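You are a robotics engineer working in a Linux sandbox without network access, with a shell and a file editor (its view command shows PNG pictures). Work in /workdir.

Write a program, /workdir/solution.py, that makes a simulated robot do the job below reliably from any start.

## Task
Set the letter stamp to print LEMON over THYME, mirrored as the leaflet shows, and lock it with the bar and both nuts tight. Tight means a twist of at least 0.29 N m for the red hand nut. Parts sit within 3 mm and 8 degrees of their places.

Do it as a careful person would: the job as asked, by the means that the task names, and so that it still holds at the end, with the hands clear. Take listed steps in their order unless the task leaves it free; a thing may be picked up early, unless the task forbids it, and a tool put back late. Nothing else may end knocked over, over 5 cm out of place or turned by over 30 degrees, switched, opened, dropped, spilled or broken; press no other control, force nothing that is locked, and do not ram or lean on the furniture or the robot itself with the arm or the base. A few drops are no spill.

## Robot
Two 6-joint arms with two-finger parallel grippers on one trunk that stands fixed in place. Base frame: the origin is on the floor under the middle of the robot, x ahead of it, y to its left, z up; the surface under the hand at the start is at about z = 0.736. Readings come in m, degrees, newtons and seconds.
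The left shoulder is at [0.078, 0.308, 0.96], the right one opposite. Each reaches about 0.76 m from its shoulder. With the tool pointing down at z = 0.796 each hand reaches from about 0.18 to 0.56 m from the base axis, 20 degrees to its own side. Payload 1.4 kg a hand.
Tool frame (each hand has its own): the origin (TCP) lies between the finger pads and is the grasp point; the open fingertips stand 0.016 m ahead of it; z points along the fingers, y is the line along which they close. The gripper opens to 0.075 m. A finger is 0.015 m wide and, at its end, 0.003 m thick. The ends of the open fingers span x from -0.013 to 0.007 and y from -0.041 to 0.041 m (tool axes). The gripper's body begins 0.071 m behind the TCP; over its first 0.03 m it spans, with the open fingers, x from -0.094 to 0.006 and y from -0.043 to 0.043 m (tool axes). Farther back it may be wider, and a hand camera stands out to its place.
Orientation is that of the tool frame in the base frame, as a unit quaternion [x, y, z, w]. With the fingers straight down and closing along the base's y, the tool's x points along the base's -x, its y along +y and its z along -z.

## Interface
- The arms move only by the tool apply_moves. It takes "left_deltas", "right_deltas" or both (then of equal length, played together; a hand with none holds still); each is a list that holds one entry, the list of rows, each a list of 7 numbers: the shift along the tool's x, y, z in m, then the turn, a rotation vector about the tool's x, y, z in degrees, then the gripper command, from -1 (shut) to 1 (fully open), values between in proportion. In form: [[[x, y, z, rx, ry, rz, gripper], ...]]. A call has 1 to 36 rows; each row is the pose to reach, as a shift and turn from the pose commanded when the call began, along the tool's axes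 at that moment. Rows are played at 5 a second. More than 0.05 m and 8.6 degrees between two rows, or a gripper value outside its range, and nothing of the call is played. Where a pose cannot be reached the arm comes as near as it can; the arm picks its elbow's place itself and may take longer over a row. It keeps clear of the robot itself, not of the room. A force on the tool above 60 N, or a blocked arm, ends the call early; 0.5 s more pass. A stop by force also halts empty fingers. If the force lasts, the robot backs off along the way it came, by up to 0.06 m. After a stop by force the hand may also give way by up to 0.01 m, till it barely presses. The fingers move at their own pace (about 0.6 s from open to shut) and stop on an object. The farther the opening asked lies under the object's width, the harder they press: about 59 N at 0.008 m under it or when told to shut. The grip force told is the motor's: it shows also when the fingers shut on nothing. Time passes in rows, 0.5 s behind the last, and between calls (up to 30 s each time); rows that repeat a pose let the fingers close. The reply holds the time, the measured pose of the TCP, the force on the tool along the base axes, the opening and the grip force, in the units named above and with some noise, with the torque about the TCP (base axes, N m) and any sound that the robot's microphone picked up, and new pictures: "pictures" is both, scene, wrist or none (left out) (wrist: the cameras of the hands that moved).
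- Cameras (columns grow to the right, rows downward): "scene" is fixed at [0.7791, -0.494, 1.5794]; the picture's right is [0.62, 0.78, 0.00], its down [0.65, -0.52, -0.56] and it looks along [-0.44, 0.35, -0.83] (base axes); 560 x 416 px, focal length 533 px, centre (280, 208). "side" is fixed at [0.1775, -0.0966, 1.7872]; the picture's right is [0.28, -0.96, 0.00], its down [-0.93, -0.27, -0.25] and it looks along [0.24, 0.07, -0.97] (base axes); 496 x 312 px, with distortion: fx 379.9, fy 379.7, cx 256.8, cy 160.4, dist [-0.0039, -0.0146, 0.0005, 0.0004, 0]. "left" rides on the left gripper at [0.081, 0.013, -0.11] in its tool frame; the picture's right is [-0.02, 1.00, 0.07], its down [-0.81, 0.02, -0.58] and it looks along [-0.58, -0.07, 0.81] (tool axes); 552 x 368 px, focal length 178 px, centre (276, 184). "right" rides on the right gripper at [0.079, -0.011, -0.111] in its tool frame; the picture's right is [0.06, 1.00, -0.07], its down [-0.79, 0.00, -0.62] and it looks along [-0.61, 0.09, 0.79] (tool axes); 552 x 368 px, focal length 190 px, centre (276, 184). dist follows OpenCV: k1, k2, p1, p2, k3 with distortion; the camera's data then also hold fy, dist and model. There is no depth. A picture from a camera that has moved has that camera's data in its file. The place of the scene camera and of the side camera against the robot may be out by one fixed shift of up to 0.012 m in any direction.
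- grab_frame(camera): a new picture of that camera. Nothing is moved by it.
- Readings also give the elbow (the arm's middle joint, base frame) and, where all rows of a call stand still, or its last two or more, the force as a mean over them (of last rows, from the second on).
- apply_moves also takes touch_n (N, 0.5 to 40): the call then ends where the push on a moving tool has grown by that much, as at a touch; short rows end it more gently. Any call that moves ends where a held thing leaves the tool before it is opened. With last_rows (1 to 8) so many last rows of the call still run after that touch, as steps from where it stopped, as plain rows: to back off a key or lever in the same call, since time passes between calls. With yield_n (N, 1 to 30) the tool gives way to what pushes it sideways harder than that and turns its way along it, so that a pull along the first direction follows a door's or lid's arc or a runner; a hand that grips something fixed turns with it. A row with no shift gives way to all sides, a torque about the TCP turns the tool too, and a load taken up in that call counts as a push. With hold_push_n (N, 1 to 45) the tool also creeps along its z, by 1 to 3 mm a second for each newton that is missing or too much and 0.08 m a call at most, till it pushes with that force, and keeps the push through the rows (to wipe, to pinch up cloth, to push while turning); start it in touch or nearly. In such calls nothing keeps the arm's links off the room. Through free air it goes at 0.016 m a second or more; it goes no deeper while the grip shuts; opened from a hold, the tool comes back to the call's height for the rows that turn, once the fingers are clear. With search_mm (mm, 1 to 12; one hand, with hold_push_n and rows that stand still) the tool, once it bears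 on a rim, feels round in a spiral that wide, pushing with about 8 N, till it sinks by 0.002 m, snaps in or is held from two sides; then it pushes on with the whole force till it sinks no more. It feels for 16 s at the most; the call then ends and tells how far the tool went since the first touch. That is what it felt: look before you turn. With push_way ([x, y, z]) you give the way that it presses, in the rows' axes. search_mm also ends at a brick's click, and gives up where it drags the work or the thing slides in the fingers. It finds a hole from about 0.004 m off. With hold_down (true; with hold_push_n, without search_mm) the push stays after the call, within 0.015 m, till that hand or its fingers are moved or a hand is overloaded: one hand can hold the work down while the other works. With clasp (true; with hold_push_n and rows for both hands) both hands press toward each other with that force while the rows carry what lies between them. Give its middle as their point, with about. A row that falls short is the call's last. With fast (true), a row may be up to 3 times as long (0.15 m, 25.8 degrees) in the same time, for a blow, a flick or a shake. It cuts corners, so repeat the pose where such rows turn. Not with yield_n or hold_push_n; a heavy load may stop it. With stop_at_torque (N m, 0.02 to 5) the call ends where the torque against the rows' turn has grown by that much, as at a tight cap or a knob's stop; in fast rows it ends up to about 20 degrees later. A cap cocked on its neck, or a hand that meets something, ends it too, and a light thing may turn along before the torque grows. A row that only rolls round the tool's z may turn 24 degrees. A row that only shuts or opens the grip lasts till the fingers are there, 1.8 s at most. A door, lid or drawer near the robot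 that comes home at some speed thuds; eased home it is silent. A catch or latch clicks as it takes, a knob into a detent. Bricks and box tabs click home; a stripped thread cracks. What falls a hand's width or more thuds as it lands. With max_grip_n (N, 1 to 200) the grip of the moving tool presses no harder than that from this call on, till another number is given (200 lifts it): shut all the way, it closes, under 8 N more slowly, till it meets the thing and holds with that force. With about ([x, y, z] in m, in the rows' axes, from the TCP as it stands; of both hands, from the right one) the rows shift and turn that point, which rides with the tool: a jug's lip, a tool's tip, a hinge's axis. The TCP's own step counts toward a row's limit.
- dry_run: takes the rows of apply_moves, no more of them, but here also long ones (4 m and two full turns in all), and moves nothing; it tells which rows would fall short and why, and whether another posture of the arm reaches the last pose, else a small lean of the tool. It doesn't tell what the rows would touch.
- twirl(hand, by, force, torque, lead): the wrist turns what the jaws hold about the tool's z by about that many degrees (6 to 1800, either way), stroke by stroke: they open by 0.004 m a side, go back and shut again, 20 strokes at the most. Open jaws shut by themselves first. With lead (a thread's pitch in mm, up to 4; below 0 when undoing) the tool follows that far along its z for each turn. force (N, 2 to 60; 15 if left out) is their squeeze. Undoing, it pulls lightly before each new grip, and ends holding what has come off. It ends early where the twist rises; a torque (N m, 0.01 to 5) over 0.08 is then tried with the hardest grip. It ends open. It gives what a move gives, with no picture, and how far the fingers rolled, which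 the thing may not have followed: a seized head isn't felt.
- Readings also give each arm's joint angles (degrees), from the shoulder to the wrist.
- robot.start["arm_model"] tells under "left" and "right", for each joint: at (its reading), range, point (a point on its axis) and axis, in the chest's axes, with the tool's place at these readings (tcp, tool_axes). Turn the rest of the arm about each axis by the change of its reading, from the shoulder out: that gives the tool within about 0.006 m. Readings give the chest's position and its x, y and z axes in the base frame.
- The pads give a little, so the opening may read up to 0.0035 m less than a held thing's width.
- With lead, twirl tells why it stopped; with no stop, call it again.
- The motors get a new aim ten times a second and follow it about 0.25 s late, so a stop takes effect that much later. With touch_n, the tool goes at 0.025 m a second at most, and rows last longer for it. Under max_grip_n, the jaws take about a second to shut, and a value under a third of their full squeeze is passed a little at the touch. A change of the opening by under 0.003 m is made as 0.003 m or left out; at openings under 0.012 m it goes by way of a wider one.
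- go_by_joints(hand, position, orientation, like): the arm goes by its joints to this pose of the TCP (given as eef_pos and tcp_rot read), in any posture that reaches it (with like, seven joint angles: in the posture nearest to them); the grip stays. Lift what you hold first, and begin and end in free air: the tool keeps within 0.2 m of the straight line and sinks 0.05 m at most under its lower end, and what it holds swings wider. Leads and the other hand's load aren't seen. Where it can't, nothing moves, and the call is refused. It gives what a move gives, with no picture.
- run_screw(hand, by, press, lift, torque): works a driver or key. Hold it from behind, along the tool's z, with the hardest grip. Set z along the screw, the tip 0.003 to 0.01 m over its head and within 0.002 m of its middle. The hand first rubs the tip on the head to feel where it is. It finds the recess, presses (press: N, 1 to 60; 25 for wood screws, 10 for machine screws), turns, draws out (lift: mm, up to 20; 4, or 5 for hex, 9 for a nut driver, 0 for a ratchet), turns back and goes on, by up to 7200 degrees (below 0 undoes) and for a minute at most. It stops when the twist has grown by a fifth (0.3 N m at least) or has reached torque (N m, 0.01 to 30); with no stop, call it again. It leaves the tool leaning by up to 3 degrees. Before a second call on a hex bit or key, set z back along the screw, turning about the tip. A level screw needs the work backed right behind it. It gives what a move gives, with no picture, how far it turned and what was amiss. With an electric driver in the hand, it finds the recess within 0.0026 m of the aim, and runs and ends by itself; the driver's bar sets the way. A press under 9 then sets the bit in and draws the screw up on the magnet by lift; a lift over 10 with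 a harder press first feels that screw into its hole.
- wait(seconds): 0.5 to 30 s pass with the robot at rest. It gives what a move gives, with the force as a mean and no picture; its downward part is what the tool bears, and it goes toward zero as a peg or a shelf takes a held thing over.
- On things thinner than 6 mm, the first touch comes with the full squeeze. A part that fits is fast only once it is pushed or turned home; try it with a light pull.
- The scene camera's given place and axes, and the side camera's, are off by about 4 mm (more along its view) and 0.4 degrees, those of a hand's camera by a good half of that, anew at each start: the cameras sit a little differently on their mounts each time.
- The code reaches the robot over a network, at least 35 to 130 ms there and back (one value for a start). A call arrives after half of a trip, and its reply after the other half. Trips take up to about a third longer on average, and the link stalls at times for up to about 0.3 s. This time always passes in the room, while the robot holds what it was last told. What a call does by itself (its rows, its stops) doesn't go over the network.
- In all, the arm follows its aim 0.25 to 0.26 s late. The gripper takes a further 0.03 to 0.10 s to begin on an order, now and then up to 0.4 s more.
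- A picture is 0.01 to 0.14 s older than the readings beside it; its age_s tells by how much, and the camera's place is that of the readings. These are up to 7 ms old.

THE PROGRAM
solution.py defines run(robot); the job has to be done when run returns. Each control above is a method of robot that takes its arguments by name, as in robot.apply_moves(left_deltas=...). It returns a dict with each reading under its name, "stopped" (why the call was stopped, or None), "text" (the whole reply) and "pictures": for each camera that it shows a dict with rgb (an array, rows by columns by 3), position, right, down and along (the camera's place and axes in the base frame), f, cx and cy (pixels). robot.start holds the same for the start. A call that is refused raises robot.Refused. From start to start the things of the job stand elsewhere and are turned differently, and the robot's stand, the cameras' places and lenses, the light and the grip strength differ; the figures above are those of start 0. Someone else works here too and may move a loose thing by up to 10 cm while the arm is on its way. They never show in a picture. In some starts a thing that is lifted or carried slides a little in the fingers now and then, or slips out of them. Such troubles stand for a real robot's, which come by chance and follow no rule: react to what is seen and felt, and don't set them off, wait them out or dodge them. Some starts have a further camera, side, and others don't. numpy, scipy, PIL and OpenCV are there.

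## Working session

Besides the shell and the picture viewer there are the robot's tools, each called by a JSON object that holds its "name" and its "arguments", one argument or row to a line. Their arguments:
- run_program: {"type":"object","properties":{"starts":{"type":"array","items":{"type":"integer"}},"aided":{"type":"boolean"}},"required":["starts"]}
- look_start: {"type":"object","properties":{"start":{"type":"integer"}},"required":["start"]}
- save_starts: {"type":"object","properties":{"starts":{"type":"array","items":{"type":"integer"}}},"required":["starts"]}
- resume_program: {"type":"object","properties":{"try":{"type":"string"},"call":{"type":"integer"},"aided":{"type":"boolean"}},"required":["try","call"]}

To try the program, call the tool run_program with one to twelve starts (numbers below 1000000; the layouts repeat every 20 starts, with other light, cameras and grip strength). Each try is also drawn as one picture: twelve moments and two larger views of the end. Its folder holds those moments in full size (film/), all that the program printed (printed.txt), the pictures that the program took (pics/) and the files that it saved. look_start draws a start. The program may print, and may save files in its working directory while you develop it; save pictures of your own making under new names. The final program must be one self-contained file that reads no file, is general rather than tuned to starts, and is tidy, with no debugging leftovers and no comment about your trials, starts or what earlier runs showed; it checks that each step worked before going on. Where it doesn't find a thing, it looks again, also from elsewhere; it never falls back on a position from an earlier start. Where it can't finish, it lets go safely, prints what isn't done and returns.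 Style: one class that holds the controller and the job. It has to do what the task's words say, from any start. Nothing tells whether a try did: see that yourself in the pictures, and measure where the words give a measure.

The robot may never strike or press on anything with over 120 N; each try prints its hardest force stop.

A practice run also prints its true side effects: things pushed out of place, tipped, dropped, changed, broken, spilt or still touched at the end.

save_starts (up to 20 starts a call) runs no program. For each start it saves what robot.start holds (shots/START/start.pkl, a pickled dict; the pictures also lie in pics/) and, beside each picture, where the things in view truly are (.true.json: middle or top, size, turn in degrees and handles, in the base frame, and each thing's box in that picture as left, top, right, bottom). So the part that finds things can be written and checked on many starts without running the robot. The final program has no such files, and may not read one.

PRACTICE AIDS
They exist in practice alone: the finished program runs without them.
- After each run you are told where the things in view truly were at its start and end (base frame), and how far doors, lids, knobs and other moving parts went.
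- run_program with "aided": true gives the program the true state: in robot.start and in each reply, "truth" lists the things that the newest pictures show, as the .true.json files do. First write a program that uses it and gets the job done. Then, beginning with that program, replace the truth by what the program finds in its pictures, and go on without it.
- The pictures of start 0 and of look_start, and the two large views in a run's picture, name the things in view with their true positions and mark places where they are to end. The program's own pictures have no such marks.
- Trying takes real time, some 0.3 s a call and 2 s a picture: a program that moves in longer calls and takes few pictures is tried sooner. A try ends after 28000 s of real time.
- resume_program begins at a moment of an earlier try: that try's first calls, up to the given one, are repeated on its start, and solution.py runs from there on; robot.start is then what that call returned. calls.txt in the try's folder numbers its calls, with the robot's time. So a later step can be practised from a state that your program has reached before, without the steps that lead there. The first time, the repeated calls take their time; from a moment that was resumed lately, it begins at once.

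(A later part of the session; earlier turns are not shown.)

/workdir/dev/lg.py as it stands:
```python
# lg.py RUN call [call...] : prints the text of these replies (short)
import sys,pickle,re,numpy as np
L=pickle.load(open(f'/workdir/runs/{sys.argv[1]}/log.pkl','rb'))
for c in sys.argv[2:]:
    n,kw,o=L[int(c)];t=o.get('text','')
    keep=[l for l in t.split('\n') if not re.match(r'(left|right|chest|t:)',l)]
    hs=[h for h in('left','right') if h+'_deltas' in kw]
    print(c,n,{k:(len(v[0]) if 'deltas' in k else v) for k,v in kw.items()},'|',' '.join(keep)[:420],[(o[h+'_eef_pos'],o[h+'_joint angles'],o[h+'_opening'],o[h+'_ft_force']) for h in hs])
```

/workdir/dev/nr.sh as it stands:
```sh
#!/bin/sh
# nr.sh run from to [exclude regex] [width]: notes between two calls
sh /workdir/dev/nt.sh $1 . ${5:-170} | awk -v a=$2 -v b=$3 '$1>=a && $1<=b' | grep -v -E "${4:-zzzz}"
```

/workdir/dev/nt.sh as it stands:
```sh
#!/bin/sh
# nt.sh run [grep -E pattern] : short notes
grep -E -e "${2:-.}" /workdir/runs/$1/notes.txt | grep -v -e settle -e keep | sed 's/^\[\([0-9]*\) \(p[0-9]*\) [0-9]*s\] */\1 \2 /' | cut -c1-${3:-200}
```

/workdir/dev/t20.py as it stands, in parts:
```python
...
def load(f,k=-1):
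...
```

```bash
cd /workdir; cat src/p1_geom.py src/p2_shapes.py; cat dev/rec.py
```

```text
"""Sets the letter stamp: two rows of type, the lock bar and both hand nuts.

Lengths are in metres and angles in degrees; the parts' shapes are in millimetres at nominal size.
"""
from collections import Counter
from contextlib import suppress
from functools import lru_cache
from itertools import product
from types import SimpleNamespace

import cv2
import numpy as np
from scipy import ndimage
from scipy.optimize import least_squares
from scipy.spatial.transform import Rotation

# ---------------------------------------------------------------- poses


def turn(axis, angle):
    """Turn about axis 0, 1 or 2 as a 4x4 pose; an array of angles gives an array of poses."""
    angle = np.radians(angle)
    i, j = (axis + 1) % 3, (axis + 2) % 3
    pose = np.tile(np.eye(4), np.shape(angle) + (1, 1))
    pose[..., i, i] = pose[..., j, j] = np.cos(angle)
    pose[..., j, i] = np.sin(angle)
    pose[..., i, j] = -np.sin(angle)
    return pose


def shift(x=0.0, y=0.0, z=0.0):
    """Shift as a 4x4 pose; arrays give an array of poses."""
    offset = np.stack(np.broadcast_arrays(x, y, z), -1)
    pose = np.tile(np.eye(4), offset.shape[:-1] + (1, 1))
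    pose[..., :3, 3] = offset
    return pose


def from_vector(vector):
    """Pose from a shift and a rotation vector."""
    pose = np.eye(4)
    pose[:3, 3] = vector[:3]
    pose[:3, :3] = cv2.Rodrigues(np.radians(np.asarray(vector[3:6], float)))[0]
    return pose


def to_vector(pose):
    """Shift and rotation vector of a pose."""
    spin = Rotation.from_matrix(pose[..., :3, :3]).as_rotvec(degrees=True)
    return np.concatenate([pose[..., :3, 3], spin], -1)


def apply(pose, points):
    return np.asarray(points) @ pose[:3, :3].T + pose[:3, 3]


def heading(vector):
    return np.degrees(np.arctan2(vector[1], vector[0]))


def wrap(angle, period=360.0):
    return (angle + period / 2) % period - period / 2


inv = np.linalg.inv
norm = np.linalg.norm
DOWN = turn(1, 180)

# ---------------------------------------------------------------- the arms

HANDS = ("left", "right")
ARM_BASE = {"left": np.array([0.06, 0.3, 0.96]), "right": np.array([0.06, -0.3, 0.96])}
SHOULDER, UPPER_ARM, FOREARM, WRIST, TOOL = 0.02, 0.264, (0.245, 0.06), 0.074, (0.044, 0.1663)
JOINT_LOW = np.array([-100, -60, 24, -84, 20, -114])
JOINT_HIGH = np.array([100, 112, 168, 85, 160, 114])


def forward(hand, joints):
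    """Tool poses for joint angles, both arms counted with the signs of the right one."""
    q = np.moveaxis(np.asarray(joints, float), -1, 0)
    return (shift(*ARM_BASE[hand]) @ turn(2, q[0]) @ shift(SHOULDER) @ turn(1, q[1])
            @ shift(z=UPPER_ARM) @ turn(1, q[2] - 90) @ shift(FOREARM[0], 0, FOREARM[1])
            @ turn(1, q[3] - 90) @ shift(z=-WRIST) @ turn(0, 90 - q[4]) @ turn(2, -q[5])
            @ shift(-TOOL[0], 0, -TOOL[1]) @ DOWN)


def inverse(hand, poses):
    """Joint angles for tool poses; out of reach, the elbow comes out straight."""
    x, y, z, tcp = (np.moveaxis(poses[..., :3, k], -1, 0) for k in range(4))
    wrist = [tcp[k] - TOOL[1] * z[k] - TOOL[0] * x[k] - ARM_BASE[hand][k] for k in range(3)]
    swing = np.arctan2(wrist[1], wrist[0])
    c, s = np.cos(swing), np.sin(swing)
    pitch = np.arctan2(-z[0] * c - z[1] * s, -z[2])
    lean = np.arcsin(np.clip(z[0] * s - z[1] * c, -1, 1))
    ahead = np.array([c * np.cos(pitch), s * np.cos(pitch), -np.sin(pitch)])
    roll = np.arctan2((y * ahead).sum(0), -(x * ahead).sum(0))
    out = np.hypot(wrist[0], wrist[1]) + WRIST * np.sin(pitch) - SHOULDER
    up = wrist[2] + WRIST * np.cos(pitch)
    lower = np.hypot(*FOREARM)
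    bend = np.arccos(np.clip((out**2 + up**2 - UPPER_ARM**2 - lower**2) / (2 * UPPER_ARM * lower), -1, 1))
    shoulder = np.arctan2(out, up) - np.arctan2(lower * np.sin(bend), UPPER_ARM + lower * np.cos(bend))
    elbow = bend + np.arctan2(FOREARM[1], FOREARM[0])
    return np.degrees(np.stack([swing, shoulder, elbow, pitch - shoulder - elbow + np.pi, lean + np.pi / 2, roll], -1))


def other_than(hand):
    return HANDS[hand == "left"]


# ---------------------------------------------------------------- the parts' shapes

MM = 0.001
PLATE, STUD, POCKET_DEPTH, PITCH, ROW, STUD_X = 32.0, 17.0, 8.0, 16.5, 17.0, 72.0
FOOT, STEM, STEM_SIZE = 8.0, 30.5, (13.6, 15.8)
SIZE = {"block": (13.6, 24.0, 33.0), "nut": (25.2, 25.2, 13.0), "bar": (167.6, 16.2, 8.0),
        "stamp": (180.0, 80.0, PLATE)}
MAT, THREAD = 4.0, 0.8
ROWS = {"LEMON": ROW, "THYME": -ROW}
SYMMETRY = {"nut": 60, "bar": 180, "stamp": 180, "O": 180, "N": 180, "H": 180, "?": 180}

# Name and place on the stamp of each part, in the leaflet's order; mirrored, the words run from right to left.
TYPE_SEATS = [(letter, (2 - k) * PITCH, y, PLATE - POCKET_DEPTH) for word, y in ROWS.items() for k, letter in enumerate(word)]
BAR_SEAT = ("bar", 0.0, 0.0, PLATE)
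SEATS = TYPE_SEATS + [BAR_SEAT] + [("nut", x, 0.0, PLATE + SIZE["bar"][2]) for x in (STUD_X, -STUD_X)]


def rectangle(length, width, x=0.0, y=0.0):
    return np.array([(1, 1), (-1, 1), (-1, -1), (1, -1)]) * [length / 2, width / 2] + [x, y]


def circle(radius, x=0.0, count=12):
    angle = np.linspace(0, 2 * np.pi, count, endpoint=False)
    return np.stack([x + radius * np.cos(angle), radius * np.sin(angle)], 1)


# The strokes of each letter as it prints; the type carries their mirror image.
STROKES = {
    "L": [[(-1, 1), (-1, -1), (0.9, -1)]],
    "E": [[(1, 1), (-1, 1), (-1, -1), (1, -1)], [(-1, 0), (0.5, 0)]],
    "M": [[(-1, -1), (-1, 1), (0, -0.3), (1, 1), (1, -1)]],
    "O": [circle(1.0)[np.arange(13) % 12]],
    "N": [[(-1, -1), (-1, 1), (1, -1), (1, 1)]],
    "T": [[(-1, 1), (1, 1)], [(0, 1), (0, -1)]],
    "H": [[(-1, 1), (-1, -1)], [(1, 1), (1, -1)], [(-1, 0), (1, 0)]],
    "Y": [[(-1, 1), (0, -0.1), (1, 1)], [(0, -0.1), (0, -1)]],
    "A": [[(-1, -1), (0, 1), (1, -1)], [(-0.7, -0.4), (0.7, -0.4)]],
    "R": [[(-1, -1), (-1, 1), (0.6, 1), (1, 0.5), (0.6, 0), (-1, 0)], [(0, 0), (1, -1)]],
}
LETTER_SPAN, STROKE_WIDTH, STROKE_END = (4.25, 5.65), 1.9, 0.6


def letter_outlines(letter):
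    outlines = []
    for line in STROKES.get(letter, STROKES["O"]):
        points = np.array(line) * LETTER_SPAN * [-1, 1]
            stroke = rectangle(norm(b - a) + 2 * STROKE_END, STROKE_WIDTH)
            outlines.append(stroke @ turn(2, heading(b - a))[:2, :2].T + (a + b) / 2)
    return outlines


# Colours against the table's, in linear light.
COLOUR = {"cream": (1.0, 1.0, 1.0), "ink": (0.08, 0.06, 0.07), "wood": (0.12, 0.06, 0.05), "steel": (1.0, 1.1, 1.7),
          "brass": (0.9, 0.5, 0.06), "red": (0.8, 0.08, 0.1), "hole": (0.06, 0.04, 0.04), "rim": (0.25, 0.2, 0.2)}

# Least and most that a part's red and blue may be against its green, as logarithms.
TINT = {"block": [(-0.35, -0.95), (0.65, 0.25)], "nut": [(1.1, -9), (5, 2)], "bar": [(-0.2, -9), (1.3, -0.7)],
        "stamp": [(-1, -1), (1, 1)]}


def layers_of(name):
    """A part as layers from the bottom up: outlines, lower and upper height, material."""
    length, width, height = SIZE[kind_of(name)]
    if name == "stamp":
        pockets = [rectangle(14.6, 25.0, k * PITCH, y) for k in range(-2, 3) for y in ROWS.values()]
        plate, floor = [rectangle(172.0, 72.0)], PLATE - POCKET_DEPTH
        return [([rectangle(length, width)], 0, floor, "wood"), (plate, floor, PLATE, "rim"),
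                (plate, PLATE, PLATE, "steel"), (pockets, PLATE, PLATE, "hole")]
    if name == "bar":
        outline = rectangle(length - 8, width - 8).repeat(3, 0) + circle(4.2) @ turn(2, -15)[:2, :2]
        return [([outline], 0, height, "brass")]
    if name == "nut":
        lobes = circle(12.75 - 1.25 * np.cos(np.arange(36) * np.pi / 3), count=36)
        return [([circle(8.0)], 0, 3, "red"), ([lobes], 3, height, "red"), ([circle(3.5)], height, height, "hole")]
    ledges = [([rectangle(length, width / 2, 0, side * width / 4)], FOOT, FOOT, f"cream {side}") for side in (-1, 1)]
    return [([rectangle(length, width)], 0, FOOT, "cream"), *ledges, ([rectangle(*STEM_SIZE)], FOOT, STEM, "cream"),
            (letter_outlines(name), STEM, height, "ink")]


def kind_of(name):
    """Blocks are named by their letter, or "?" while it is unread; other parts by their kind."""
    return name if name in SIZE else "block"


def build_shape(layers, scale):
    """Flat faces of a stack of layers; faces of one material that look the same way share a shade."""
    faces, shades = [], {}
    for outlines, low, high, material in layers:
        for outline in outlines if high > low else ():
            for a, b in zip(outline, np.roll(outline, -1, 0)):
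                normal = np.array([b[1] - a[1], a[0] - b[0], 0]) / norm(b - a)
                way = "top" if material == "ink" else round(heading(normal) / 90) % 4
                faces.append(([(*a, low), (*b, low), (*b, high), (*a, high)], normal, (material, way), (low + high) / 2))
        for outline in outlines:
            faces.append(([(*p, high) for p in outline], (0, 0, 1), (material, "top"), (low + high) / 2))
            if low == 0:
                faces.append(([(*p, low) for p in outline], (0, 0, -1), (material, "bottom"), high / 2))
    corners, normals, keys, levels = zip(*faces)
    shade = np.array([shades.setdefault(key, len(shades)) for key in keys])
    points, first = np.concatenate(corners) * scale * MM, np.cumsum([0] + [len(c) for c in corners])
    colours = np.array([np.multiply(COLOUR[material.split()[0]], 1.0 if way == "top" else 0.55) for material, way in shades])
    return SimpleNamespace(points=points, first=first, normals=np.array(normals, float), shade=shade, colours=colours,
                           offsets=(points[first[:-1]] * normals).sum(1), levels=np.array(levels) * scale * MM)


@lru_cache(maxsize=None)
def shape_of(name, scale, fitted=()):
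    """Shape of a part, with the parts (name, x, y, z) that have been fitted to it."""
    stack = {}
    for part, x, y, z in ((name, 0, 0, 0),) + fitted:
        for outlines, low, high, material in layers_of(part):
            low, high = (max(h + z, PLATE) if z else h for h in (low, high))
            stack.setdefault((low, high, material), []).extend(outline + [x, y] for outline in outlines)
    return build_shape([(outlines, *key) for key, outlines in stack.items()], scale)


def finger_corners(side, opening):
    """Corners of one wedge-shaped finger in the tool frame."""
    sections = [(16, -5, 6, 3), (0, -19, 7, 6), (-67, -70, 15, 28)]
    return np.array([(x * MM, side * (opening / 2 + y * MM), z * MM)
                     for z, back, front, thick in sections for x in (back, front) for y in (0, thick)])



# ---- development recorder
import pickle as _pk, traceback as _tb, time as _time, zlib as _zl
_run=run;CAP=1900
class _Rec:
    def __init__(s,r): s.r=r;s.start=r.start;s.Refused=r.Refused;s.log=[];s.add('start',{},r.start)
    def add(s,n,kw,o):
        o=dict(o);o['pictures']={c:dict(p,rgb=_zl.crc32(np.ascontiguousarray(p['rgb']).tobytes())) for c,p in (o.get('pictures') or {}).items()};s.log.append((n,kw,o))
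    def __getattr__(s,n):
        def f(**kw):
            if len(s.log)>CAP: raise ValueError('CALL CAP')
            o=getattr(s.r,n)(**kw);s.add(n,kw,o);return o
        return f
_notes=[]
def note(*a):
    _notes.append(f"[{len(_R.log)-1} p{sum(bool(l[2]['pictures']) for l in _R.log)-1} {[l[2]['t'] for l in _R.log if 't' in l[2]][-1]:.0f}s] "+' '.join(_fmt(x) for x in a))
def run(robot):
    global _R
    _R=_Rec(robot);t0=_time.process_time()
    try: _run(_R)
    except Exception: _notes.append(_tb.format_exc());print(_notes[-1][-120:])
    finally:
        note('cpu',_time.process_time()-t0)
        _pk.dump(_R.log,open('log.pkl','wb'));open('notes.txt','w').write('\n'.join(_notes)+'\n')
def tname(t):
    n=t['name'];return 'stamp' if 'stamp block' in n else 'nut' if 'nut' in n else 'bar' if 'bar' in n else n[7].upper() if 'block' in n else 'mat'
def versus(J,th,back=None):
    c=J.middle_of(th);L=[l[2]['truth'] for l in _R.log if l[2].get('truth') and l[2]['pictures']];T=sum(L[-1:] if th.checked else L,[])
    T=[t for t in T if tname(t)!='mat']
    if not T: return ''
    t=min(T,key=lambda t:norm(c[:2]-t['centre'][:2]));e=(c-t['centre'])*1000
    if norm(e[:2])>25: return '(FALSE)'
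    return '('+('' if tname(t)==th.name else '!'+tname(t)+' ')+f"{e[0]:.0f},{e[1]:.0f},{e[2]:.0f};{wrap(heading(th.pose[:,0])-t['yaw'],SYMMETRY.get(th.name,360)):.0f}"+(f";T{t['tilt']}" if t['tilt'] else '')+')'
_snaps=[]
def snap(m,tag):
    if hasattr(m,'debug'):
        _snaps.append((len(_R.log)-1,f'{tag} {m.name} {m.score:.2f}',m.debug[0].astype(np.float16),m.debug[1].astype(np.float16)));_pk.dump(_snaps[-1],open('snaps.pkl','ab'))
def keep(J):
    note('keep');_pk.dump((len(_R.log)-1,{k:v for k,v in vars(J).items() if k not in('robot','reply','views')}),open('states.pkl','ab'))
    open('notes.txt','w').write('\n'.join(_notes)+'\n')
def restore(J):
    if '_STATE' not in globals(): return False
    import base64;vars(J).update(_pk.loads(_zl.decompress(base64.b64decode(_STATE))));[vars(J).setdefault(k,v) for k,v in (("relays",0),("burdens",{}))];[[vars(a).setdefault(k,v) for k,v in (("trim",np.zeros(6)),("adrift",False))] for a in J.arms.values()];return True
def seated(J,seat):
    T=[l[2]['truth'] for l in _R.log if l[2].get('truth')][-1:];T=sum(T,[]);S=[t for t in T if tname(t)=='stamp']
    if not S: return ''
    s=S[0];y=heading(J.stamp.pose[:,0]);P=shift(*s['centre'][:2],s['foot_top_z'][0])@turn(2,y+wrap(s['yaw']-y,180))@shift(*np.multiply(seat[1:],s['size'][0]/180))
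    C=[(apply(inv(P),t['centre'])*1000-[0,0,J.size_of(seat[0])[2]*500],wrap(t['yaw']-heading(P[:,0])),t['tilt']) for t in T if tname(t)==seat[0]]
    if not C: return 'unseen'
    e,y,t=min(C,key=lambda c:norm(c[0]));return f'true {e.round(1).tolist()} yaw {y:.0f} tilt {t}'
def _fmt(x,n=2):
    if isinstance(x,(float,np.floating)): return f'{round(float(x),n):g}'
    if isinstance(x,(list,tuple,np.ndarray)) and np.ndim(np.array(x,object)): return '['+' '.join(_fmt(y,1 if isinstance(y,(float,np.floating)) and abs(y)>1 else 2) for y in x)+']'
    return str(x)
SPY=True
def spy(J,hand,seat):
    if not SPY or 'truth' not in J.reply: return ''
    T=J.robot.grab_frame(camera=hand)['truth'];return seated(J,seat)+str([(t['yaw'],t['tilt']) for t in T if tname(t)=='stamp'])+str([(tname(t),t['tilt']) for t in T if t['tilt']>2 and len(tname(t))==1])
```

```bash
cd /workdir; grep -E "^\[(81[3-9]|82[0-9]|83[0-9]|84[0-6]) " runs/047_start337/notes.txt | cut -c1-240; cat > dev/t81.py <<'E'
# drift of the tool while the fingers shut (all grips)
import sys,pickle,numpy as np,glob
R=[]
for d in sorted(glob.glob('/workdir/runs/04[5-7]*')):
    L=pickle.load(open(d+'/log.pkl','rb'))
    for i in range(2,len(L)):
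        n,kw,o=L[i]
        if n!='apply_moves': continue
        for h in('left','right'):
            if h+'_deltas' in kw and len(kw[h+'_deltas'][0])==2 and kw[h+'_deltas'][0][0][6]==-1:
                p=[l[2] for l in L[:i] if h+'_opening' in l[2]][-1]
                if p[h+'_opening']-o[h+'_opening']>0.005:
                    R.append((d[-12:],i,o[h+'_opening']*1000,*(np.subtract(o[h+'_eef_pos'],p[h+'_eef_pos'])*1000)))
A=np.array([r[2:] for r in R]);print(len(A),np.percentile(A[:,3],[0,1,10,50,90,99,100]).round(1),np.percentile(np.hypot(A[:,1],A[:,2]),[50,90,99,100]).round(1))
for r in R:
    if r[2]>40 or abs(r[5])>2.5: print(r[0],r[1],np.round(r[2:],1))
E
python dev/t81.py
```

```text
[813 p222 1370s] keep
[813 p222 1370s] berth 10.92 work [4.7] [0.46 -0.01] 90 from [0.48 -0.25] 90.61 right 6 [] 16
[817 p224 1378s]   stamp [0.52 0.52 0.52] 1 [1.1 1.2 -0.18 1.6 -0.18 -0.35]
[818 p224 1382s]   settle [-0.32 0.48 -0.78] dq [-0.23 1.2 1.1 -1.6 -0.98 0.47] res [-0.03 -0.22 0.55 -0.52 -0.26 -0.24] trim [0.06 -0 0.06 -0.02 0.24 0.15]
[819 p225 1382s]   stamp [0.5 0.5 0.49] 0.99 [-0.98 0.25 0.08 1.9 -0.33 -0.04]
[820 p225 1386s]   settle [1.8 0.75 0.6] dq [-0.25 1.8 2.2 -3.9 -0.45 -0.42] res [0.01 0.27 -0.65 0.28 -0.12 0.18] trim [0.05 -0.07 0.34 -0.12 0.21 0.13]
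[822 p225 1388s]   touch 0.16 pressed 5.16 [0.4 1.3 9.2]
[824 p225 1391s]   grip 48.1 49.26 56.1 [0.27 0 0.17]
[832 p226 1406s]   stamp [0.58 0.58] 1 [0.75 -2.2 2.4 1.4 -0.65 -0.21]
[832 p226 1406s] keep
[832 p226 1406s] berth 9.27 work [4.7] [0.46 -0.01] 90 from [0.46 -0.04] 89.16 right 6 [] 16
[836 p228 1413s]   stamp [0.53 0.53 0.53] 1 [-1.5 -0.22 1.4 1.4 -0.61 -0.16]
[837 p228 1417s]   settle [-1.3 0.6 -2.6] dq [-0.17 -0.09 2.8 -2.3 -0.75 -0.55] res [0.07 0.05 0.49 -0.42 -0.19 0.19] trim [0.05 0.01 0.01 -0.07 0.2 0.15]
[838 p229 1417s]   stamp [0.55 0.55] 0.99 [0.45 0.18 1.7 1.4 -0.7 -0.14]
[839 p229 1420s]   settle [0.53 -2 2.6] dq [0.08 1.2 3.4 -4.6 -0.28 0.35] res [-0.26 -0.62 0.6 -0.1 -0.11 -0.38] trim [0.06 0.03 0.25 -0.15 0.18 0.17]
[840 p229 1421s]   settle [1.5 0 1.9] dq [-0.26 -0.62 0.6 -0.1 -0.11 -0.38] res [-0.13 -0.13 -0.2 0.07 -0.13 -0.25] trim [0.02 -0.16 0.55 -0.17 0.17 0.13]
[841 p229 1422s]   settle [3.8 3 0.28] dq [-0.13 -0.13 -0.2 0.07 -0.13 -0.25] res [0.01 0.6 -1.3 0.02 -0.08 -0.08] trim [0 -0.2 0.45 -0.16 0.15 0.1]
[843 p229 1425s]   touch 0.56 pressed 5.56 [-0.5 0.9 10]
[845 p229 1427s]   grip 48.5 49.26 56.2 [-0.21 0 1.7]
[846 p229 1431s] SETBACK the load slipped out
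[846 p229 1431s] DROPPED stamp
1566 [-2.6 -1.1 -0.4  0.2  1.   2.6  6.2] [0.7 1.6 3.1 4.7]
045_start104 231 [15.8  2.   1.2  2.6]
045_start104 395 [15.8  3.4  0.3  3.1]
045_start108 221 [15.6  2.1 -0.4  2.6]
045_start109 238 [16.   2.4  0.6  2.8]
045_start109 632 [25.9  3.6 -1.8  2.5]
045_start110 227 [14.5  2.2  2.1  2.6]
045_start112 381 [15.4  2.5  0.9  3.6]
045_start217 669 [48.8  0.2 -0.4  2.6]
046_start306 162 [13.3  2.7  0.7  3.1]
046_start306 392 [15.9  1.9 -1.4  2.5]
046_start307 231 [14.8  1.5  1.8  2.7]
046_start311 536 [12.   4.7 -0.2  6.2]
046_start313 256 [16.3  2.9  1.4  3.8]
046_start313 836 [25.5  3.3  0.   4. ]
046_start317 700 [48.5  0.4 -0.6  1. ]
046_start318 437 [11.8  2.6 -0.8  2.8]
047_start317 247 [15.5  3.3  2.5  3.4]
047_start317 784 [47.5  0.8  0.6  3.1]
047_start324 221 [16.2 -2.2 -1.4 -2.6]
047_start326 329 [15.5  3.1 -1.2  4.8]
047_start332 387 [15.2  2.4  0.8  3.8]
047_start332 821 [24.3  3.2  0.8  5.7]
047_start337 824 [48.1  0.9  0.2  1.8]
047_start337 845 [48.5 -0.4 -0.6  4.3]
```

```bash
cd /workdir; for r in 043_start106 043_start217 044_start217 045_start217 046_start317 047_start317; do echo == $r; grep -E -B8 -A4 "grip (4[4-9]|5[0-3])\." runs/$r/notes.txt | grep -E "berth|grip|touch" | cut -c1-150; done; python dev/lg.py 047_start317 782 783 784 785 786 787 | cut -c1-200;  python dev/lg.py 046_start317 698 699 700 701 702 703 | cut -c1-200; sh dev/nr.sh 047_start317 165 190 zzz 150; python dev/lg.py 047_start317 174 175 176 177 | cut -c1-220; cat runs/047_start317/printed.txt
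```

```text
== 043_start106
[1103 p257 1825s] berth 5.57 work [2.1] [0.39 -0.08] -90 from [0.51 -0.12] -101.22 right 19 []
[1105 p258 1830s] berth 6.29 work [0.07] [0.39 -0.14] 100 from [0.51 -0.12] -101.22 right 18 []
[1113 p261 1844s]   grip 48.6 49.84 52.2 [0.51 0 -0.69]
== 043_start217
[716 p189 1197s] berth 8.89 work [4.1] [0.47 -0.01] 90 from [0.52 -0.23] 86.24 right 6 []
[725 p192 1213s]   grip 46.9 49.39 55.4 [-0.99 0 0.66]
[733 p193 1227s] berth 7.3 work [4.1] [0.47 -0.01] 90 from [0.48 -0.02] 91.16 right 7 []
[741 p196 1242s]   grip 46.9 49.39 56.1 [0.01 0 -0.06]
[748 p197 1251s] berth 7.24 work [4.1] [0.47 -0.01] 90 from [0.48 -0.01] 89.37 right 7 []
[756 p200 1268s]   grip 46.5 49.39 56.9 [0.96 0 -0.66]
[763 p201 1276s] berth 7.23 work [4.1] [0.47 -0.01] 90 from [0.47 -0.01] 87.43 right 7 []
== 044_start217
[967 p307 1645s] berth 9.03 work [3.8] [0.46 -0.02] 90 from [0.52 -0.24] 82.72 right 6 []
[977 p310 1663s]   touch 1.29 pressed 6.29 [-7.2 -0.3 10.3]
[979 p310 1666s]   grip 48.3 49.25 56.3 [-0.25 0 -0.28]
[987 p311 1680s] berth 7.36 work [3.8] [0.46 -0.02] 90 from [0.47 -0.03] 88.65 right 6 []
[996 p314 1697s]   touch -0.2 pressed 4.8 [6 4.7 10.8]
[998 p314 1700s]   grip 48.5 49.25 55.9 [0.1 0 2.3]
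[1005 p315 1708s] berth 7.35 work [3.8] [0.46 -0.02] 90 from [0.47 -0.03] 88.91 right 6 []
[1015 p318 1727s]   touch -0.58 pressed 4.42 [7.7 5.9 8.7]
[1017 p318 1730s]   grip 48.5 49.25 56.1 [-0.17 0 -0.11]
[1024 p319 1737s] berth 7.36 work [3.8] [0.46 -0.02] 90 from [0.47 -0.03] 88.88 right 6 []
[1033 p322 1754s]   touch -0.52 pressed 4.48 [7 4.7 11.6]
[1035 p322 1757s]   grip 49.4 49.25 56.4 [-2 0 -1.1]
[1042 p323 1765s] berth 7.33 work [3.8] [0.46 -0.02] 90 from [0.47 -0.02] 88.96 right 6 []
[1051 p326 1782s]   touch -0.69 pressed 4.31 [6.8 5.2 9.4]
[1053 p326 1784s]   grip 48.5 49.25 56.1 [-0.02 0 -0.06]
[1060 p327 1792s] berth 7.34 work [3.8] [0.46 -0.02] 90 from [0.47 -0.02] 89.19 right 6 []
[1069 p330 1809s]   touch -1.31 pressed 3.69 [6.6 4.4 8.1]
[1071 p330 1811s]   grip 48.5 49.25 55.7 [0.14 0 0.7]
[1078 p331 1819s] berth 7.34 work [3.8] [0.46 -0.02] 90 from [0.47 -0.02] 89.42 right 6 []
[1087 p334 1835s]   touch 0.03 pressed 5.03 [1 0.4 8.6]
[1089 p334 1837s]   grip 47.9 49.25 56 [1.6 0 2]
[1096 p335 1845s] berth 7.36 work [3.6] [0.46 -0.01] 90 from [0.47 -0.02] 89.21 right 7 []
[1105 p338 1863s]   touch -1.64 pressed 3.36 [6.4 4.1 9]
[1107 p338 1865s]   grip 48.3 49.25 55.6 [-0.48 0 -1.1]
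== 045_start217
[657 p180 1148s] berth 9.74 work [3.6] [0.46 -0.01] 90 from [0.53 -0.24] 84.51 right 6 []
[667 p183 1166s]   touch 2.05 pressed 7.05 [1.4 1 11.3]
[669 p183 1169s]   grip 48.8 49.13 56.2 [-0.29 0 -0.16]
== 046_start317
[688 p188 1141s] berth 12.04 work [3.9] [0.47 0] 90 from [0.5 -0.2] 89.53 right 7 []
[698 p191 1160s]   touch 4.59 pressed 9.59 [-1.4 -0.3 16.5]
[700 p191 1162s]   grip 48.5 49.29 55.8 [-1.1 0 0.78]
== 047_start317
[773 p212 1321s] berth 11 work [3.9] [0.47 0] 90 from [0.52 -0.23] 89.45 right 7 [] 12
[782 p215 1340s]   touch 5.8 pressed 10.8 [0 -0.4 15.7]
[784 p215 1342s]   grip 47.5 49.4 55.8 [0.5 0 1.3]
782 apply_moves {'right_deltas': 5, 'fast': True} |  [([0.5205, -0.2306, 0.7962], [8.7, 53.6, 0.0, 67.3, 59.4, 75.6, -82.1], 0.0648, [0.0, -0.4, 15.7])]
783 apply_moves {'right_deltas': 3, 'fast': True} |  [([0.5197, -0.2343, 0.804], [8.2, 53.2, 0.0, 66.3, 61.5, 75.6, -82.6], 0.065, [8.4, 2.4, -2.1])]
784 apply_moves {'right_deltas': 2, 'fast': True} |  [([0.5205, -0.2337, 0.8071], [8.3, 53.3, 0.0, 65.5, 62.2, 75.7, -82.2], 0.0475, [-6.3, -0.6, 2.6])]
785 apply_moves {'right_deltas': 36, 'fast': True} |  [([0.4831, -0.0571, 0.8079], [31.0, 56.6, 0.0, 59.1, 58.9, 80.5, -59.2], 0.047, [-4.7, -5.4, 13.6])]
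786 apply_moves {'right_deltas': 7, 'fast': True} |  [([0.4718, -0.0145, 0.8081], [36.1, 60.3, 0.0, 52.1, 61.1, 81.7, -54.7], 0.0473, [-5.1, -7.5, 15.6])]
787 apply_moves {'right_deltas': 1, 'fast': True} |  [([0.4731, -0.0148, 0.8105], [36.0, 60.0, 0.0, 52.1, 61.1, 81.9, -54.7], 0.047, [-7.0, -6.0, 1.8])]
698 apply_moves {'right_deltas': 5, 'fast': True} |  [([0.5049, -0.2028, 0.7965], [12.4, 50.9, 0.0, 72.4, 56.3, 75.7, -78.3], 0.0648, [-1.4, -0.3, 16.5])]
699 apply_moves {'right_deltas': 3, 'fast': True} |  [([0.5041, -0.2066, 0.8034], [11.9, 50.3, 0.0, 71.8, 57.9, 75.5, -78.8], 0.065, [1.1, 0.8, -3.5])]
700 apply_moves {'right_deltas': 2, 'fast': True} |  [([0.5045, -0.2072, 0.8044], [11.8, 50.1, 0.0, 71.8, 58.0, 75.5, -79.0], 0.0485, [6.4, 1.6, 0.8])]
701 apply_moves {'right_deltas': 33, 'fast': True} |  [([0.4701, -0.0112, 0.8046], [36.0, 59.7, 0.0, 53.9, 59.3, 80.3, -54.9], 0.0485, [-4.1, -4.5, 10.2])]
702 apply_moves {'right_deltas': 1, 'fast': True} |  [([0.4716, -0.0124, 0.8068], [35.8, 59.9, 0.0, 53.1, 59.9, 80.4, -54.9], 0.0485, [-10.3, -8.1, -1.0])]
703 apply_moves {'right_deltas': 2, 'fast': True} |  [([0.4717, -0.0123, 0.8076], [35.8, 59.8, 0.0, 53.1, 60.0, 80.4, -55.0], 0.0655, [-1.1, -0.2, 0.8])]
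168 p63 stamp [0.74 0.72] 1 [-0.73 -0.22 -1.4 0.01 -0.39 0.06]
170 p64 stamp [0.72 0.71] 1 [-0.45 -0.02 0.12 -0.15 -0.31 0.02]
173 p64 touch 4.33 pressed 9.33 [0.8 -0.7 8.1]
175 p64 grip 5 5.17 56.1 [0.16 0 -1.6]
176 p64 SETBACK the load slipped out
176 p64 DROPPED stamp
177 p64 berth 15.35 work [13.9] [0.53 -0.21] 80 from [0.62 -0.19] 107.4 right 321 [] 36
178 p64 restated None [0.45 -0.28 2.9 0.06 0.05 0.08]
182 p66 stamp [0.17 0.73] 1 [3.1 -25.2 -0.52 0.28 -0.11 7.6]
182 p66 SETBACK the stamp was not in its place
182 p66 berth 15.95 work [13.9] [0.53 -0.21] 80 from [0.64 -0.18] 115.02 right 140 [] 24
186 p68 stamp [0.69 0.68] 1 [-1.8 -1.1 -1.3 0.13 -0.05 0.29]
188 p69 stamp [0.67 0.66] 1 [0.21 -0 -1.5 0.29 0.02 -0.09]
174 apply_moves {'right_deltas': 4, 'fast': True} |  [([0.6093, -0.123, 0.7986], [17.2, 62.7, 0.0, 52.5, 36.6, 85.1, -10.0], 0.0208, [13.5, 3.4, -2.1])]
175 apply_moves {'right_deltas': 2, 'fast': True} |  [([0.6087, -0.1242, 0.7977], [17.1, 63.0, 0.0, 52.1, 37.1, 85.2, -10.0], 0.005, [-14.0, -4.8, -0.1])]
176 apply_moves {'right_deltas': 24, 'fast': True} | stopped in row 10 (right hand): the held thing left the tool; the commanded pose is now the measured one [([0.5917, -0.1233, 0.8125], [18.6, 56.5, 0.0, 61.2, 34.0, 90.
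177 apply_moves {'right_deltas': 4, 'fast': True} |  [([0.5919, -0.1227, 0.832], [18.6, 55.5, 0.0, 58.5, 37.8, 90.5, -0.6], 0.0, [0.8, 0.5, -3.3])]
```

```bash
cd /workdir; cat src/p6_look.py
```

```text
    # ------------------------------------------------------------ the look round

    def spot_stamp(self):
        """Rough pose of the stamp: the one on which the cameras agree best."""
        shape, found = shape_of("stamp", self.scale, self.fitted), []
        for camera in self.robot.start["pictures"]:
            if camera in HANDS:
                view = self.look(camera)
            else:
                picture = self.robot.grab_frame(camera=camera)["pictures"][camera]
                view = make_view(picture, camera_pose(picture))
            poses = shift(0.5, 0, self.table) @ turn(2, np.arange(-180, 0, 10))
            for likeness, guess in seek(view, shape, poses, self.table + PLATE * MM, 0.36, 0.003, 3):
                match = fit(view, shape, guess, [15, 15, 15, 3, 3, 10])
                found.append((likeness * (0.3 + match.score) * match.seen, guess))
        support = [sum(score for score, other in found if norm(other[:3, 3] - pose[:3, 3]) < 0.04) + own for own, pose in found]
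        note("spot", max(support, default=0))
        return found[np.argmax(support)][1] if max(support, default=0) > 0.7 else None

    def survey(self, x, y, span=0.4):
        """Pictures of the table round a point, from many postures of both arms."""
        views = []
        for hand in HANDS:
            side = np.sign(ARM_BASE[hand][1])
            across = np.linspace(np.clip(y + side * span, -span - 0.08, span + 0.08), y / 2 + side * 0.04, 4)
            spots = ([(x - 0.14, y, 0) for y in across] + [(x, y, side * roll) for roll in (-80, 0, 80)]
                     + [(x + 0.1, y, side * 70) for y in across[::-1]] + [(x - 0.02, y, side * -60) for y in across[:3]])
            views += [self.view_from_above([hand], np.array([*spot, self.table + PLATE * MM]), 0.19, 0.11, roll)
                      for *spot, roll in spots]
        return [view for view in views if view]

    def place_of(self, sighting):
        """Pose of what a picture showed, by the present knowledge of the arm's errors and the parts' scale."""
        local = sighting.local.copy()
        local[:3, 3] *= self.scale / sighting.scale
        return sighting.view.pose @ local

    def calibrate(self, views, groups):
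        """Finds the arms' errors, the table's height and the parts' scale with which the sightings of each thing agree."""
        sightings = [sighting for group in groups for sighting in group]
        owner = np.repeat(np.arange(len(groups)), [len(group) for group in groups])
        local = np.array([sighting.local for sighting in sightings])
        joints = np.array([sighting.view.joints for sighting in sightings])
        hands = np.array([sighting.view.hand for sighting in sightings])
        scales = np.array([sighting.scale for sighting in sightings])
        noise = np.diag(np.square([0.8, 0.8, 0.8, 0.25, 0.25, 0.25]))
        weights = np.array([inv(np.linalg.cholesky(inv(sighting.firmness + 1e-4 * np.eye(6)) + noise)) for sighting in sightings])
        yaws = np.array([heading(self.place_of(sighting)[:, 0]) for sighting in sightings])
        periods = np.array([SYMMETRY.get(sighting.name, 180) for sighting in sightings])
        places = np.array([[*self.place_of(group[0])[:2, 3] / MM, 0, heading(self.place_of(group[0])[:, 0])] for group in groups])
        flips = np.round((yaws - places[owner, 3]) / periods) * periods
        lifts = np.array([0.3 if group[0].name == "stamp" else 2.0 for group in groups])
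        postures = inverse("left", shift(*grid((0.3, 0.35, 0.4, 0.45), (0.1, 0.3)), 0.8) @ DOWN)

        def adopt(values):
            for hand, errors in zip(HANDS, values[2:34].reshape(2, -1)):
                self.arms[hand].errors = USUAL_ERRORS + errors * ERROR_SPREAD
            self.table, self.scale = ROUGH_TABLE_HEIGHT + 0.007 * values[0], 1 + 0.05 * values[1]
            return values[34:].reshape(-1, 4)

        def residuals(values, tolerance):
            x, y, lift, yaw = adopt(values)[owner].T
            seen = local.copy()
            seen[:, :3, 3] *= (self.scale / scales)[:, None]
            for hand in HANDS:
                seen[hands == hand] = self.true_pose(hand, joints[hands == hand]) @ self.mount(hand) @ seen[hands == hand]
            error = to_vector(shift(-x * MM, -y * MM, -self.table - lift * MM) @ seen @ turn(2, -yaw - flips)) / VECTOR_UNIT
            error = np.einsum("nij,nj->ni", weights, error)
            error /= (1 + (error**2).sum(1, keepdims=True) / tolerance**2)**0.42
            shifts = [(self.true_pose(hand, postures) - forward(hand, postures))[:, :3, 3] / TOOL_SHIFT for hand in HANDS]
            return np.concatenate([error.ravel(), np.ravel(shifts), values[:34], values[36::4] / lifts])

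        values = np.concatenate([[(self.table - ROUGH_TABLE_HEIGHT) / 0.007, (self.scale - 1) / 0.05],
                                 *((self.arms[hand].errors - USUAL_ERRORS) / ERROR_SPREAD for hand in HANDS), places.ravel()])
        for tolerance in (10, 3):
            values = least_squares(residuals, values, args=(tolerance,), max_nfev=20, ftol=1e-4).x
        adopt(values)
        note("calib", len(sightings), self.table * 1000, self.scale * 100)
        for view in views:
            view.pose = self.true_pose(view.hand, view.joints) @ self.mount(view.hand)

    def sight_stamp(self, view, fitted, poses, reach, rises=(0,)):
        """The stamp in a picture, sought round the given poses; at several heights while the arm's errors are unknown."""
        shape, top = shape_of("stamp", self.scale, fitted), poses[0, 2, 3] + (PLATE + len(fitted)) * MM
        cell, least = (0.002, 0.15) if reach < 0.05 else (0.003, 0.3)
        found = [item for rise in rises for item in seek(view, shape, shift(z=rise) @ poses, top + rise, reach, cell, least=least)]
        spread = [15, 15, 15, 4, 4, 10] if len(rises) > 1 else [8, 8, 2, 0.4, 0.4, 6]
        return [match_part(view, "stamp", self.scale, guess, spread, (2, 1), fitted)
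                for _, guess in sorted(found, key=lambda item: item[0])[-1:]]

    def group(self, sightings, tolerance, label=str):
        """Sightings that show one and the same thing, the clearest first."""
        groups = []
        for sighting in sorted(sightings, key=lambda sighting: -sighting.quality):
            gaps = [norm((self.place_of(sighting) - self.place_of(group[0]))[:2, 3])
                    if label(group[0].name) == label(sighting.name) else np.inf for group in groups]
            if min(gaps, default=np.inf) < tolerance:
                groups[np.argmin(gaps)].append(sighting)
            else:
                groups.append([sighting])
        return groups

    def sight_all(self, views, kinds):
        return [sighting for view, kind in product(views, kinds)
                for sighting in sight(view, kind, np.array([*view.pose[:2, 3], self.table]), 0.24, self.scale, 2.0)]

    def middle_of(self, thing):
        return apply(thing.pose, [0, 0, self.size_of(thing.name)[2] / 2])

    def enlist(self, views, sightings):
        """Adds the things that the sightings show, and as unread blocks of no trust whatever else stands out."""
        clutter, places = mosaic(views, np.array([*self.middle, self.table + 0.008]), GROUND_CELL, standing_out)
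        clutter, found = blur(clutter, 1.5), []
        for group in self.group(sightings, 0.008, kind_of):
            weights = np.array([0.55 * item.quality**3 * (0.25 / norm(item.local[:3, 3]))**4 for item in group])
            votes = [weights[[other.name == item.name for other in group]].sum() for item in group]
            best = group[np.argmax(votes + 0.01 * weights)]
            trust = min(max(votes), 0.3) if best.name == "?" else max(votes)
            if trust > (0.2 if best.name == "?" else 0.6) or self.ground_at(clutter, self.place_of(best)[:3, 3]) > 0.2:
                found.append(SimpleNamespace(name=best.name, pose=self.place_of(best), trust=trust, checked=False))
        found.sort(key=lambda thing: (thing.name != "stamp", -thing.trust))
        found += [SimpleNamespace(name="?", pose=shift(*places[at][:2], self.table), trust=0.0, checked=False)
                  for at in peaks(clutter, 0.25, 3, 80)]
        for thing in found:
            x, y = thing.pose[:2, 3] - self.middle
            room = self.room_at(thing.pose[:3, 3], trust=-1)
            if room > 0.004 if thing.trust > 0.3 else room > 0.011 and -0.28 < x < 0.26 and abs(y) < 0.58:
                self.things.append(thing)

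    def map_ground(self, views):
        """Maps the mats and how far each point of the table lies from an edge of a mat or of the known table."""
        plan, places = mosaic(views, np.array([*self.middle, self.table]), GROUND_CELL,
                              lambda tone: np.dstack([tone[..., 1] - tone[..., 0], np.gradient(tone, axis=1)]))
        x, y = places[..., 0], places[..., 1]
        sure = np.array([self.middle_of(thing) for thing in self.things if thing.trust > 0.3])
        low, high = sure.min(0), np.maximum(sure.max(0), self.middle_of(self.stamp) + 0.09)
        self.limits[0] = high[0]
        self.widen_limits(low, high)
        mats = np.zeros(x.shape, np.uint8)
        band = (x > low[0]) & (x < self.limits[0])
        green = band & (plan[..., 0] > np.percentile(plan[band & (y > low[1]) & (y < high[1]), 0], 30) + 0.33)
        for outline in cv2.findContours(green.astype(np.uint8), cv2.RETR_EXTERNAL, cv2.CHAIN_APPROX_SIMPLE)[0]:
            if cv2.contourArea(outline) * GROUND_CELL**2 > 0.003:
                cv2.fillConvexPoly(mats, np.round(cv2.boxPoints(cv2.minAreaRect(outline))).astype(np.int32), 1)
        edges = []
        for slope in np.arange(-0.2, 0.2, 0.01):
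            nearest = (sure[:, 0] - slope * sure[:, 1]).min()
            line = np.round((nearest - x + slope * y) / GROUND_CELL)
            edges += [(norm(plan[line == k, 1:].clip(-0.1, 0.1).sum(0)), slope, nearest - k * GROUND_CELL) for k in range(4, 36)]
        _, slope, front = max(edges)
        note("front edge", slope, front, max(edges)[0], np.median([e[0] for e in edges]))
        inside = x - slope * y - front
        known = (inside > 0.008) & (x < high[0]) & (y > low[1] - 0.1) & (y < high[1] + 0.1)
        footing = sum(ndimage.distance_transform_edt(known & (mats == on), GROUND_CELL) for on in (0, 1))
        self.ground = SimpleNamespace(places=places, mats=mats, footing=footing, inside=inside)

    def ground_at(self, layer, points):
        """Values of a map of the table at the given points."""
        cells = np.round((points[..., :2] - self.middle) / GROUND_CELL * [1, -1]).astype(int) + len(layer) // 2
        return layer[cells[..., 1].clip(0, len(layer) - 1), cells[..., 0].clip(0, len(layer) - 1)]

    def look_round(self):
        """Finds the stamp, then the arms' errors, the loose parts and the free table."""
        for hand in HANDS:
            self.park(hand)
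        rough = self.spot_stamp()
        if rough is None:
            for hand in HANDS:
                self.view_from_above([hand], np.array([0.48, ARM_BASE[hand][1] / 3, self.table]), 0.3, 0.15)
                rough = self.spot_stamp() if rough is None else rough
        if rough is None:
            raise RuntimeError("the stamp is not in view")
        self.middle = rough[:2, 3]
        self.limits = rough[[0, 1, 1], 3] + [0.11, -0.48, 0.48]
        views = self.survey(*self.middle)
        self.views = views  #dev
        stamps = [sighting for view in views
                  for sighting in self.sight_stamp(view, (), rough @ turn(2, [-7, 0, 7]), 0.09, np.arange(-0.03, 0.04, 0.012))
                  if sighting.quality > 0.6]
        if len(stamps) < 3:
            raise InterruptedError("the stamp was not seen clearly")
        self.calibrate(views, [max(self.group(stamps, 0.06), key=len)])
        parts = self.sight_all(views, ("block", "nut", "bar"))
        for tolerance in (0.02, 0.01):
            self.calibrate(views, [group for group in self.group(stamps + parts, tolerance) if len(group) > 2])
        self.enlist(views, max(self.group(stamps, 0.008), key=len) + parts + self.sight_all(views, ["?"]))
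        self.stamp = self.things[0]
        self.map_ground(views)
        note("things", *[f"{t.name}:{t.trust:.2f}{versus(self, t)}" for t in self.things if t.trust or "FALSE" not in versus(self, t)], len(self.things))
        note("errors", *[self.arms[h].errors for h in HANDS])

    # ------------------------------------------------------------ keeping track of things

    def hide_load(self, view):
        load = self.arms[view.hand].load
        if load:
            fingers = np.concatenate([finger_corners(side, load.width) for side in (-1, 1)])
            for corners in (apply(load.held, self.corners_of(load.name, 0.003)), fingers):
                hide(view, apply(self.tool(view.hand), corners))

    def locate_stamp(self, view, loose=()):
        """Renews the stamp's pose from a picture, with `loose` parts lying on it; False if the picture doesn't show it."""
        self.hide_load(view)
        fitted = self.fitted + loose
        guess = shift(*self.stamp.pose[:2, 3], self.table) @ turn(2, heading(self.stamp.pose[:, 0]))
        found = [match_part(view, "stamp", self.scale, guess, [8, 8, 2, 0.4, 0.4, 4], (2, 1), fitted)]
        found += self.sight_stamp(view, fitted, guess @ turn(2, [-5, 0, 5]), 0.03)
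        if max(sighting.quality for sighting in found) < 0.55:
            found += self.sight_stamp(view, fitted, guess @ turn(2, np.arange(0, 360, 6)), 0.25)
        best = max(found, key=lambda sighting: sighting.quality)
        note("  stamp", [f.quality for f in found], best.seen, to_vector(inv(guess) @ best.pose) / VECTOR_UNIT)
        if best.quality > 0.42:
            self.stamp.pose = nearest_turn("stamp", best.pose, guess)
        return best.quality > 0.42

    def search_stamp(self, hand):
        """Looks for the stamp from higher up and from several sides, also where the fixed cameras see it."""
        self.arms[other_than(hand)].parked = False
        for roll, distance in product((0, 70, -70), (0.28, 0.2)):
            rough = self.spot_stamp() if roll and distance < 0.25 else None
            if rough is not None:
                self.stamp.pose = nearest_turn("stamp", rough, self.stamp.pose)
            view = self.view_from_above([hand], self.stamp.pose[:3, 3], distance, TRAVEL_HEIGHT, roll)
            if view and self.locate_stamp(view):
                return
        raise RuntimeError("the stamp is not in view")

    def confirm(self, view, thing):
        """Refines a loose thing's place from a close picture; gives how clearly the picture shows it there, turned that way.

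        The thing is sought on the level, or, if it is seen from low down, on a slope that faces the camera.
        """
        ray = (thing.pose - view.pose)[:3, 3]
        line = view.pose[:3, 3] + np.outer(np.linspace(0, 0.93, 30), ray)
        for other in self.things:
            if other is not thing and other.trust > 0.3 and gap(line, other.pose, self.size_of(other.name)).min() < 0.003:
                hide(view, apply(other.pose, self.corners_of(other.name, 0.001)))
        slope = max(0.0, 45 - np.degrees(np.arcsin(-ray[2] / norm(ray))))
        frame = turn(1, slope) @ turn(2, -heading(ray))
        view, pose = altered(view, pose=frame @ view.pose), frame @ thing.pose
        top = apply(pose, [0, 0, self.size_of(thing.name)[2]])[2]
        cell, unread = 0.002 if thing.name == "bar" else 0.001, thing.name == "?"
        found = seek(view, shape_of(thing.name, self.scale), pose[None], top, 0.016, cell, by_edges=unread)
        matches = [match_part(view, thing.name, self.scale, guess, (4, 4, 0.1, 0.05, 0.05, 0.3 if slope else 1.5))
                   for guess in [pose] + [guess for _, guess in found]]
        best = max(matches, key=lambda match: match.quality + unread * match.outline)
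        note("  confirm", thing.name, [m.quality for m in matches], best.score, best.detail, best.seen, to_vector(inv(pose) @ best.pose) / VECTOR_UNIT)
        snap(best, "confirm")  #dev
        if best.quality > 0.3:
            thing.pose = inv(frame) @ best.pose
        return max(best.quality, 0.25 * (1 - matches[0].seen))

    def check_spot(self, view, thing, spot):
        """Makes sure that the table is bare where a thing is to be put; any edge there is marked on the map."""
        self.hide_load(view)
        for other in self.things:
            if other.trust > 0.3 and other is not self.arms[view.hand].load:
                hide(view, apply(other.pose, self.corners_of(other.name, 0.006) * [1, 1, 1 + (other is self.stamp)]))
        light, clear, places = plan_view(view, spot[:3, 3], 0.11, 0.002)
        edges = places[(norm(edge_field(np.log(light + 0.004)), axis=2) > 0.17**2) & (cv2.erode(np.uint8(clear), disc(2)) > 0)]
        edges = edges[gap(edges, spot, self.size_of(thing.name)) < 0.005]
        if len(edges) > 8:
            for edge in edges:
                self.ground.footing = np.minimum(self.ground.footing, norm(self.ground.places - edge, axis=2) - 0.006).clip(0)
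            raise InterruptedError("the place was not free")

    def sight_near(self, view, thing):
        """The best sighting at a thing's place, or else one nearby that may be the same part and is not known as another."""
        def plausible(sighting):
            middle = self.middle_of(sighting)
            margin = 0.02 if sighting.name == "?" else -0.01
            return (self.room_at(middle, thing, 0.3) > 0.004 and self.ground_at(self.ground.inside, middle) > margin
                    and (norm((middle - centre)[:2]) < 0.03 or len({thing.name, sighting.name} - {"?"}) < 2))

        centre = self.middle_of(thing)
        centre[2] = self.table + self.ground_at(self.ground.mats, centre) * MAT * MM
        for reach in (0.02, 0.14)[:1 + (thing.trust > 0.3)]:
            found = [sighting for guise in guises_of(kind_of(thing.name))
                     for sighting in sight(view, guise, centre, reach, self.scale) if plausible(sighting)]
            note("  near", thing.name, reach, [(f.name, f.quality) for f in found])
            if found:
                return max(found, key=lambda sighting: sighting.quality - 0.3 * (sighting.name == "?"))
        return None

    def examine(self, thing):
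        """Looks at a thing from several sides until two readings agree; strikes it off the list if it isn't there."""
        readings, seen = [altered(thing)], False
        for roll in (None, -60, 60, 0):
            view = self.view_from_above(HANDS, self.middle_of(thing), 0.15, TRAVEL_HEIGHT, roll)
            best = view and self.sight_near(view, thing)
            if best:
                thing.name, thing.pose, thing.checked, seen = best.name, best.pose, True, True
                note("  at", versus(self, thing))
                if any(alike(best, reading, 0.008) for reading in readings):
                    thing.trust = 1.0
                    self.widen_limits(self.middle_of(thing))
                    return
                readings.append(best)
            elif not seen and (roll is not None or thing.trust <= 0.3 and self.footing_at(thing) < 0.016):
                break
        thing.trust = 0.1
        if not seen:
            self.forget(thing)

    def footing_at(self, thing):
        return self.ground_at(self.ground.footing, self.middle_of(thing))

    def forget(self, thing):
        self.things = [other for other in self.things if other is not thing]

    def find(self, name):
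        """The loose part of that name, or else a block that has yet to be stood up and read."""
        wanted, kind = [seat[0] for seat in self.pending()], kind_of(name)
        for searches in range(3):
            if searches:
                views = self.survey(*self.middle + [0.06 * (3 - 2 * searches), 0], 0.5)
                self.things = [thing for thing in self.things if thing.trust > 0.3 and kind_of(thing.name) != kind]
                self.enlist(views, self.sight_all(views, guises_of(kind)))
            while True:
                known = [thing for thing in self.things if thing.trust > 0.3 and kind_of(thing.name) == kind]
                names = [thing.name for thing in known]
                for thing in known:
                    if thing.name == name and thing.checked:
                        return thing
                doubtful = [thing for thing in self.things if kind_of(thing.name) == kind and not thing.checked
                            and (thing.trust or "?" not in names)
                            and (thing.name == name or thing.trust < 0.6 or names.count(thing.name) > wanted.count(thing.name))]
                if not doubtful:
                    break
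                self.examine(max(doubtful, key=lambda thing: (thing.name == name, thing.name in wanted,
                                                              thing.trust + self.footing_at(thing))))
            if "?" in names:
                return known[names.index("?")]
        raise RuntimeError(f"no {name} was found")
```

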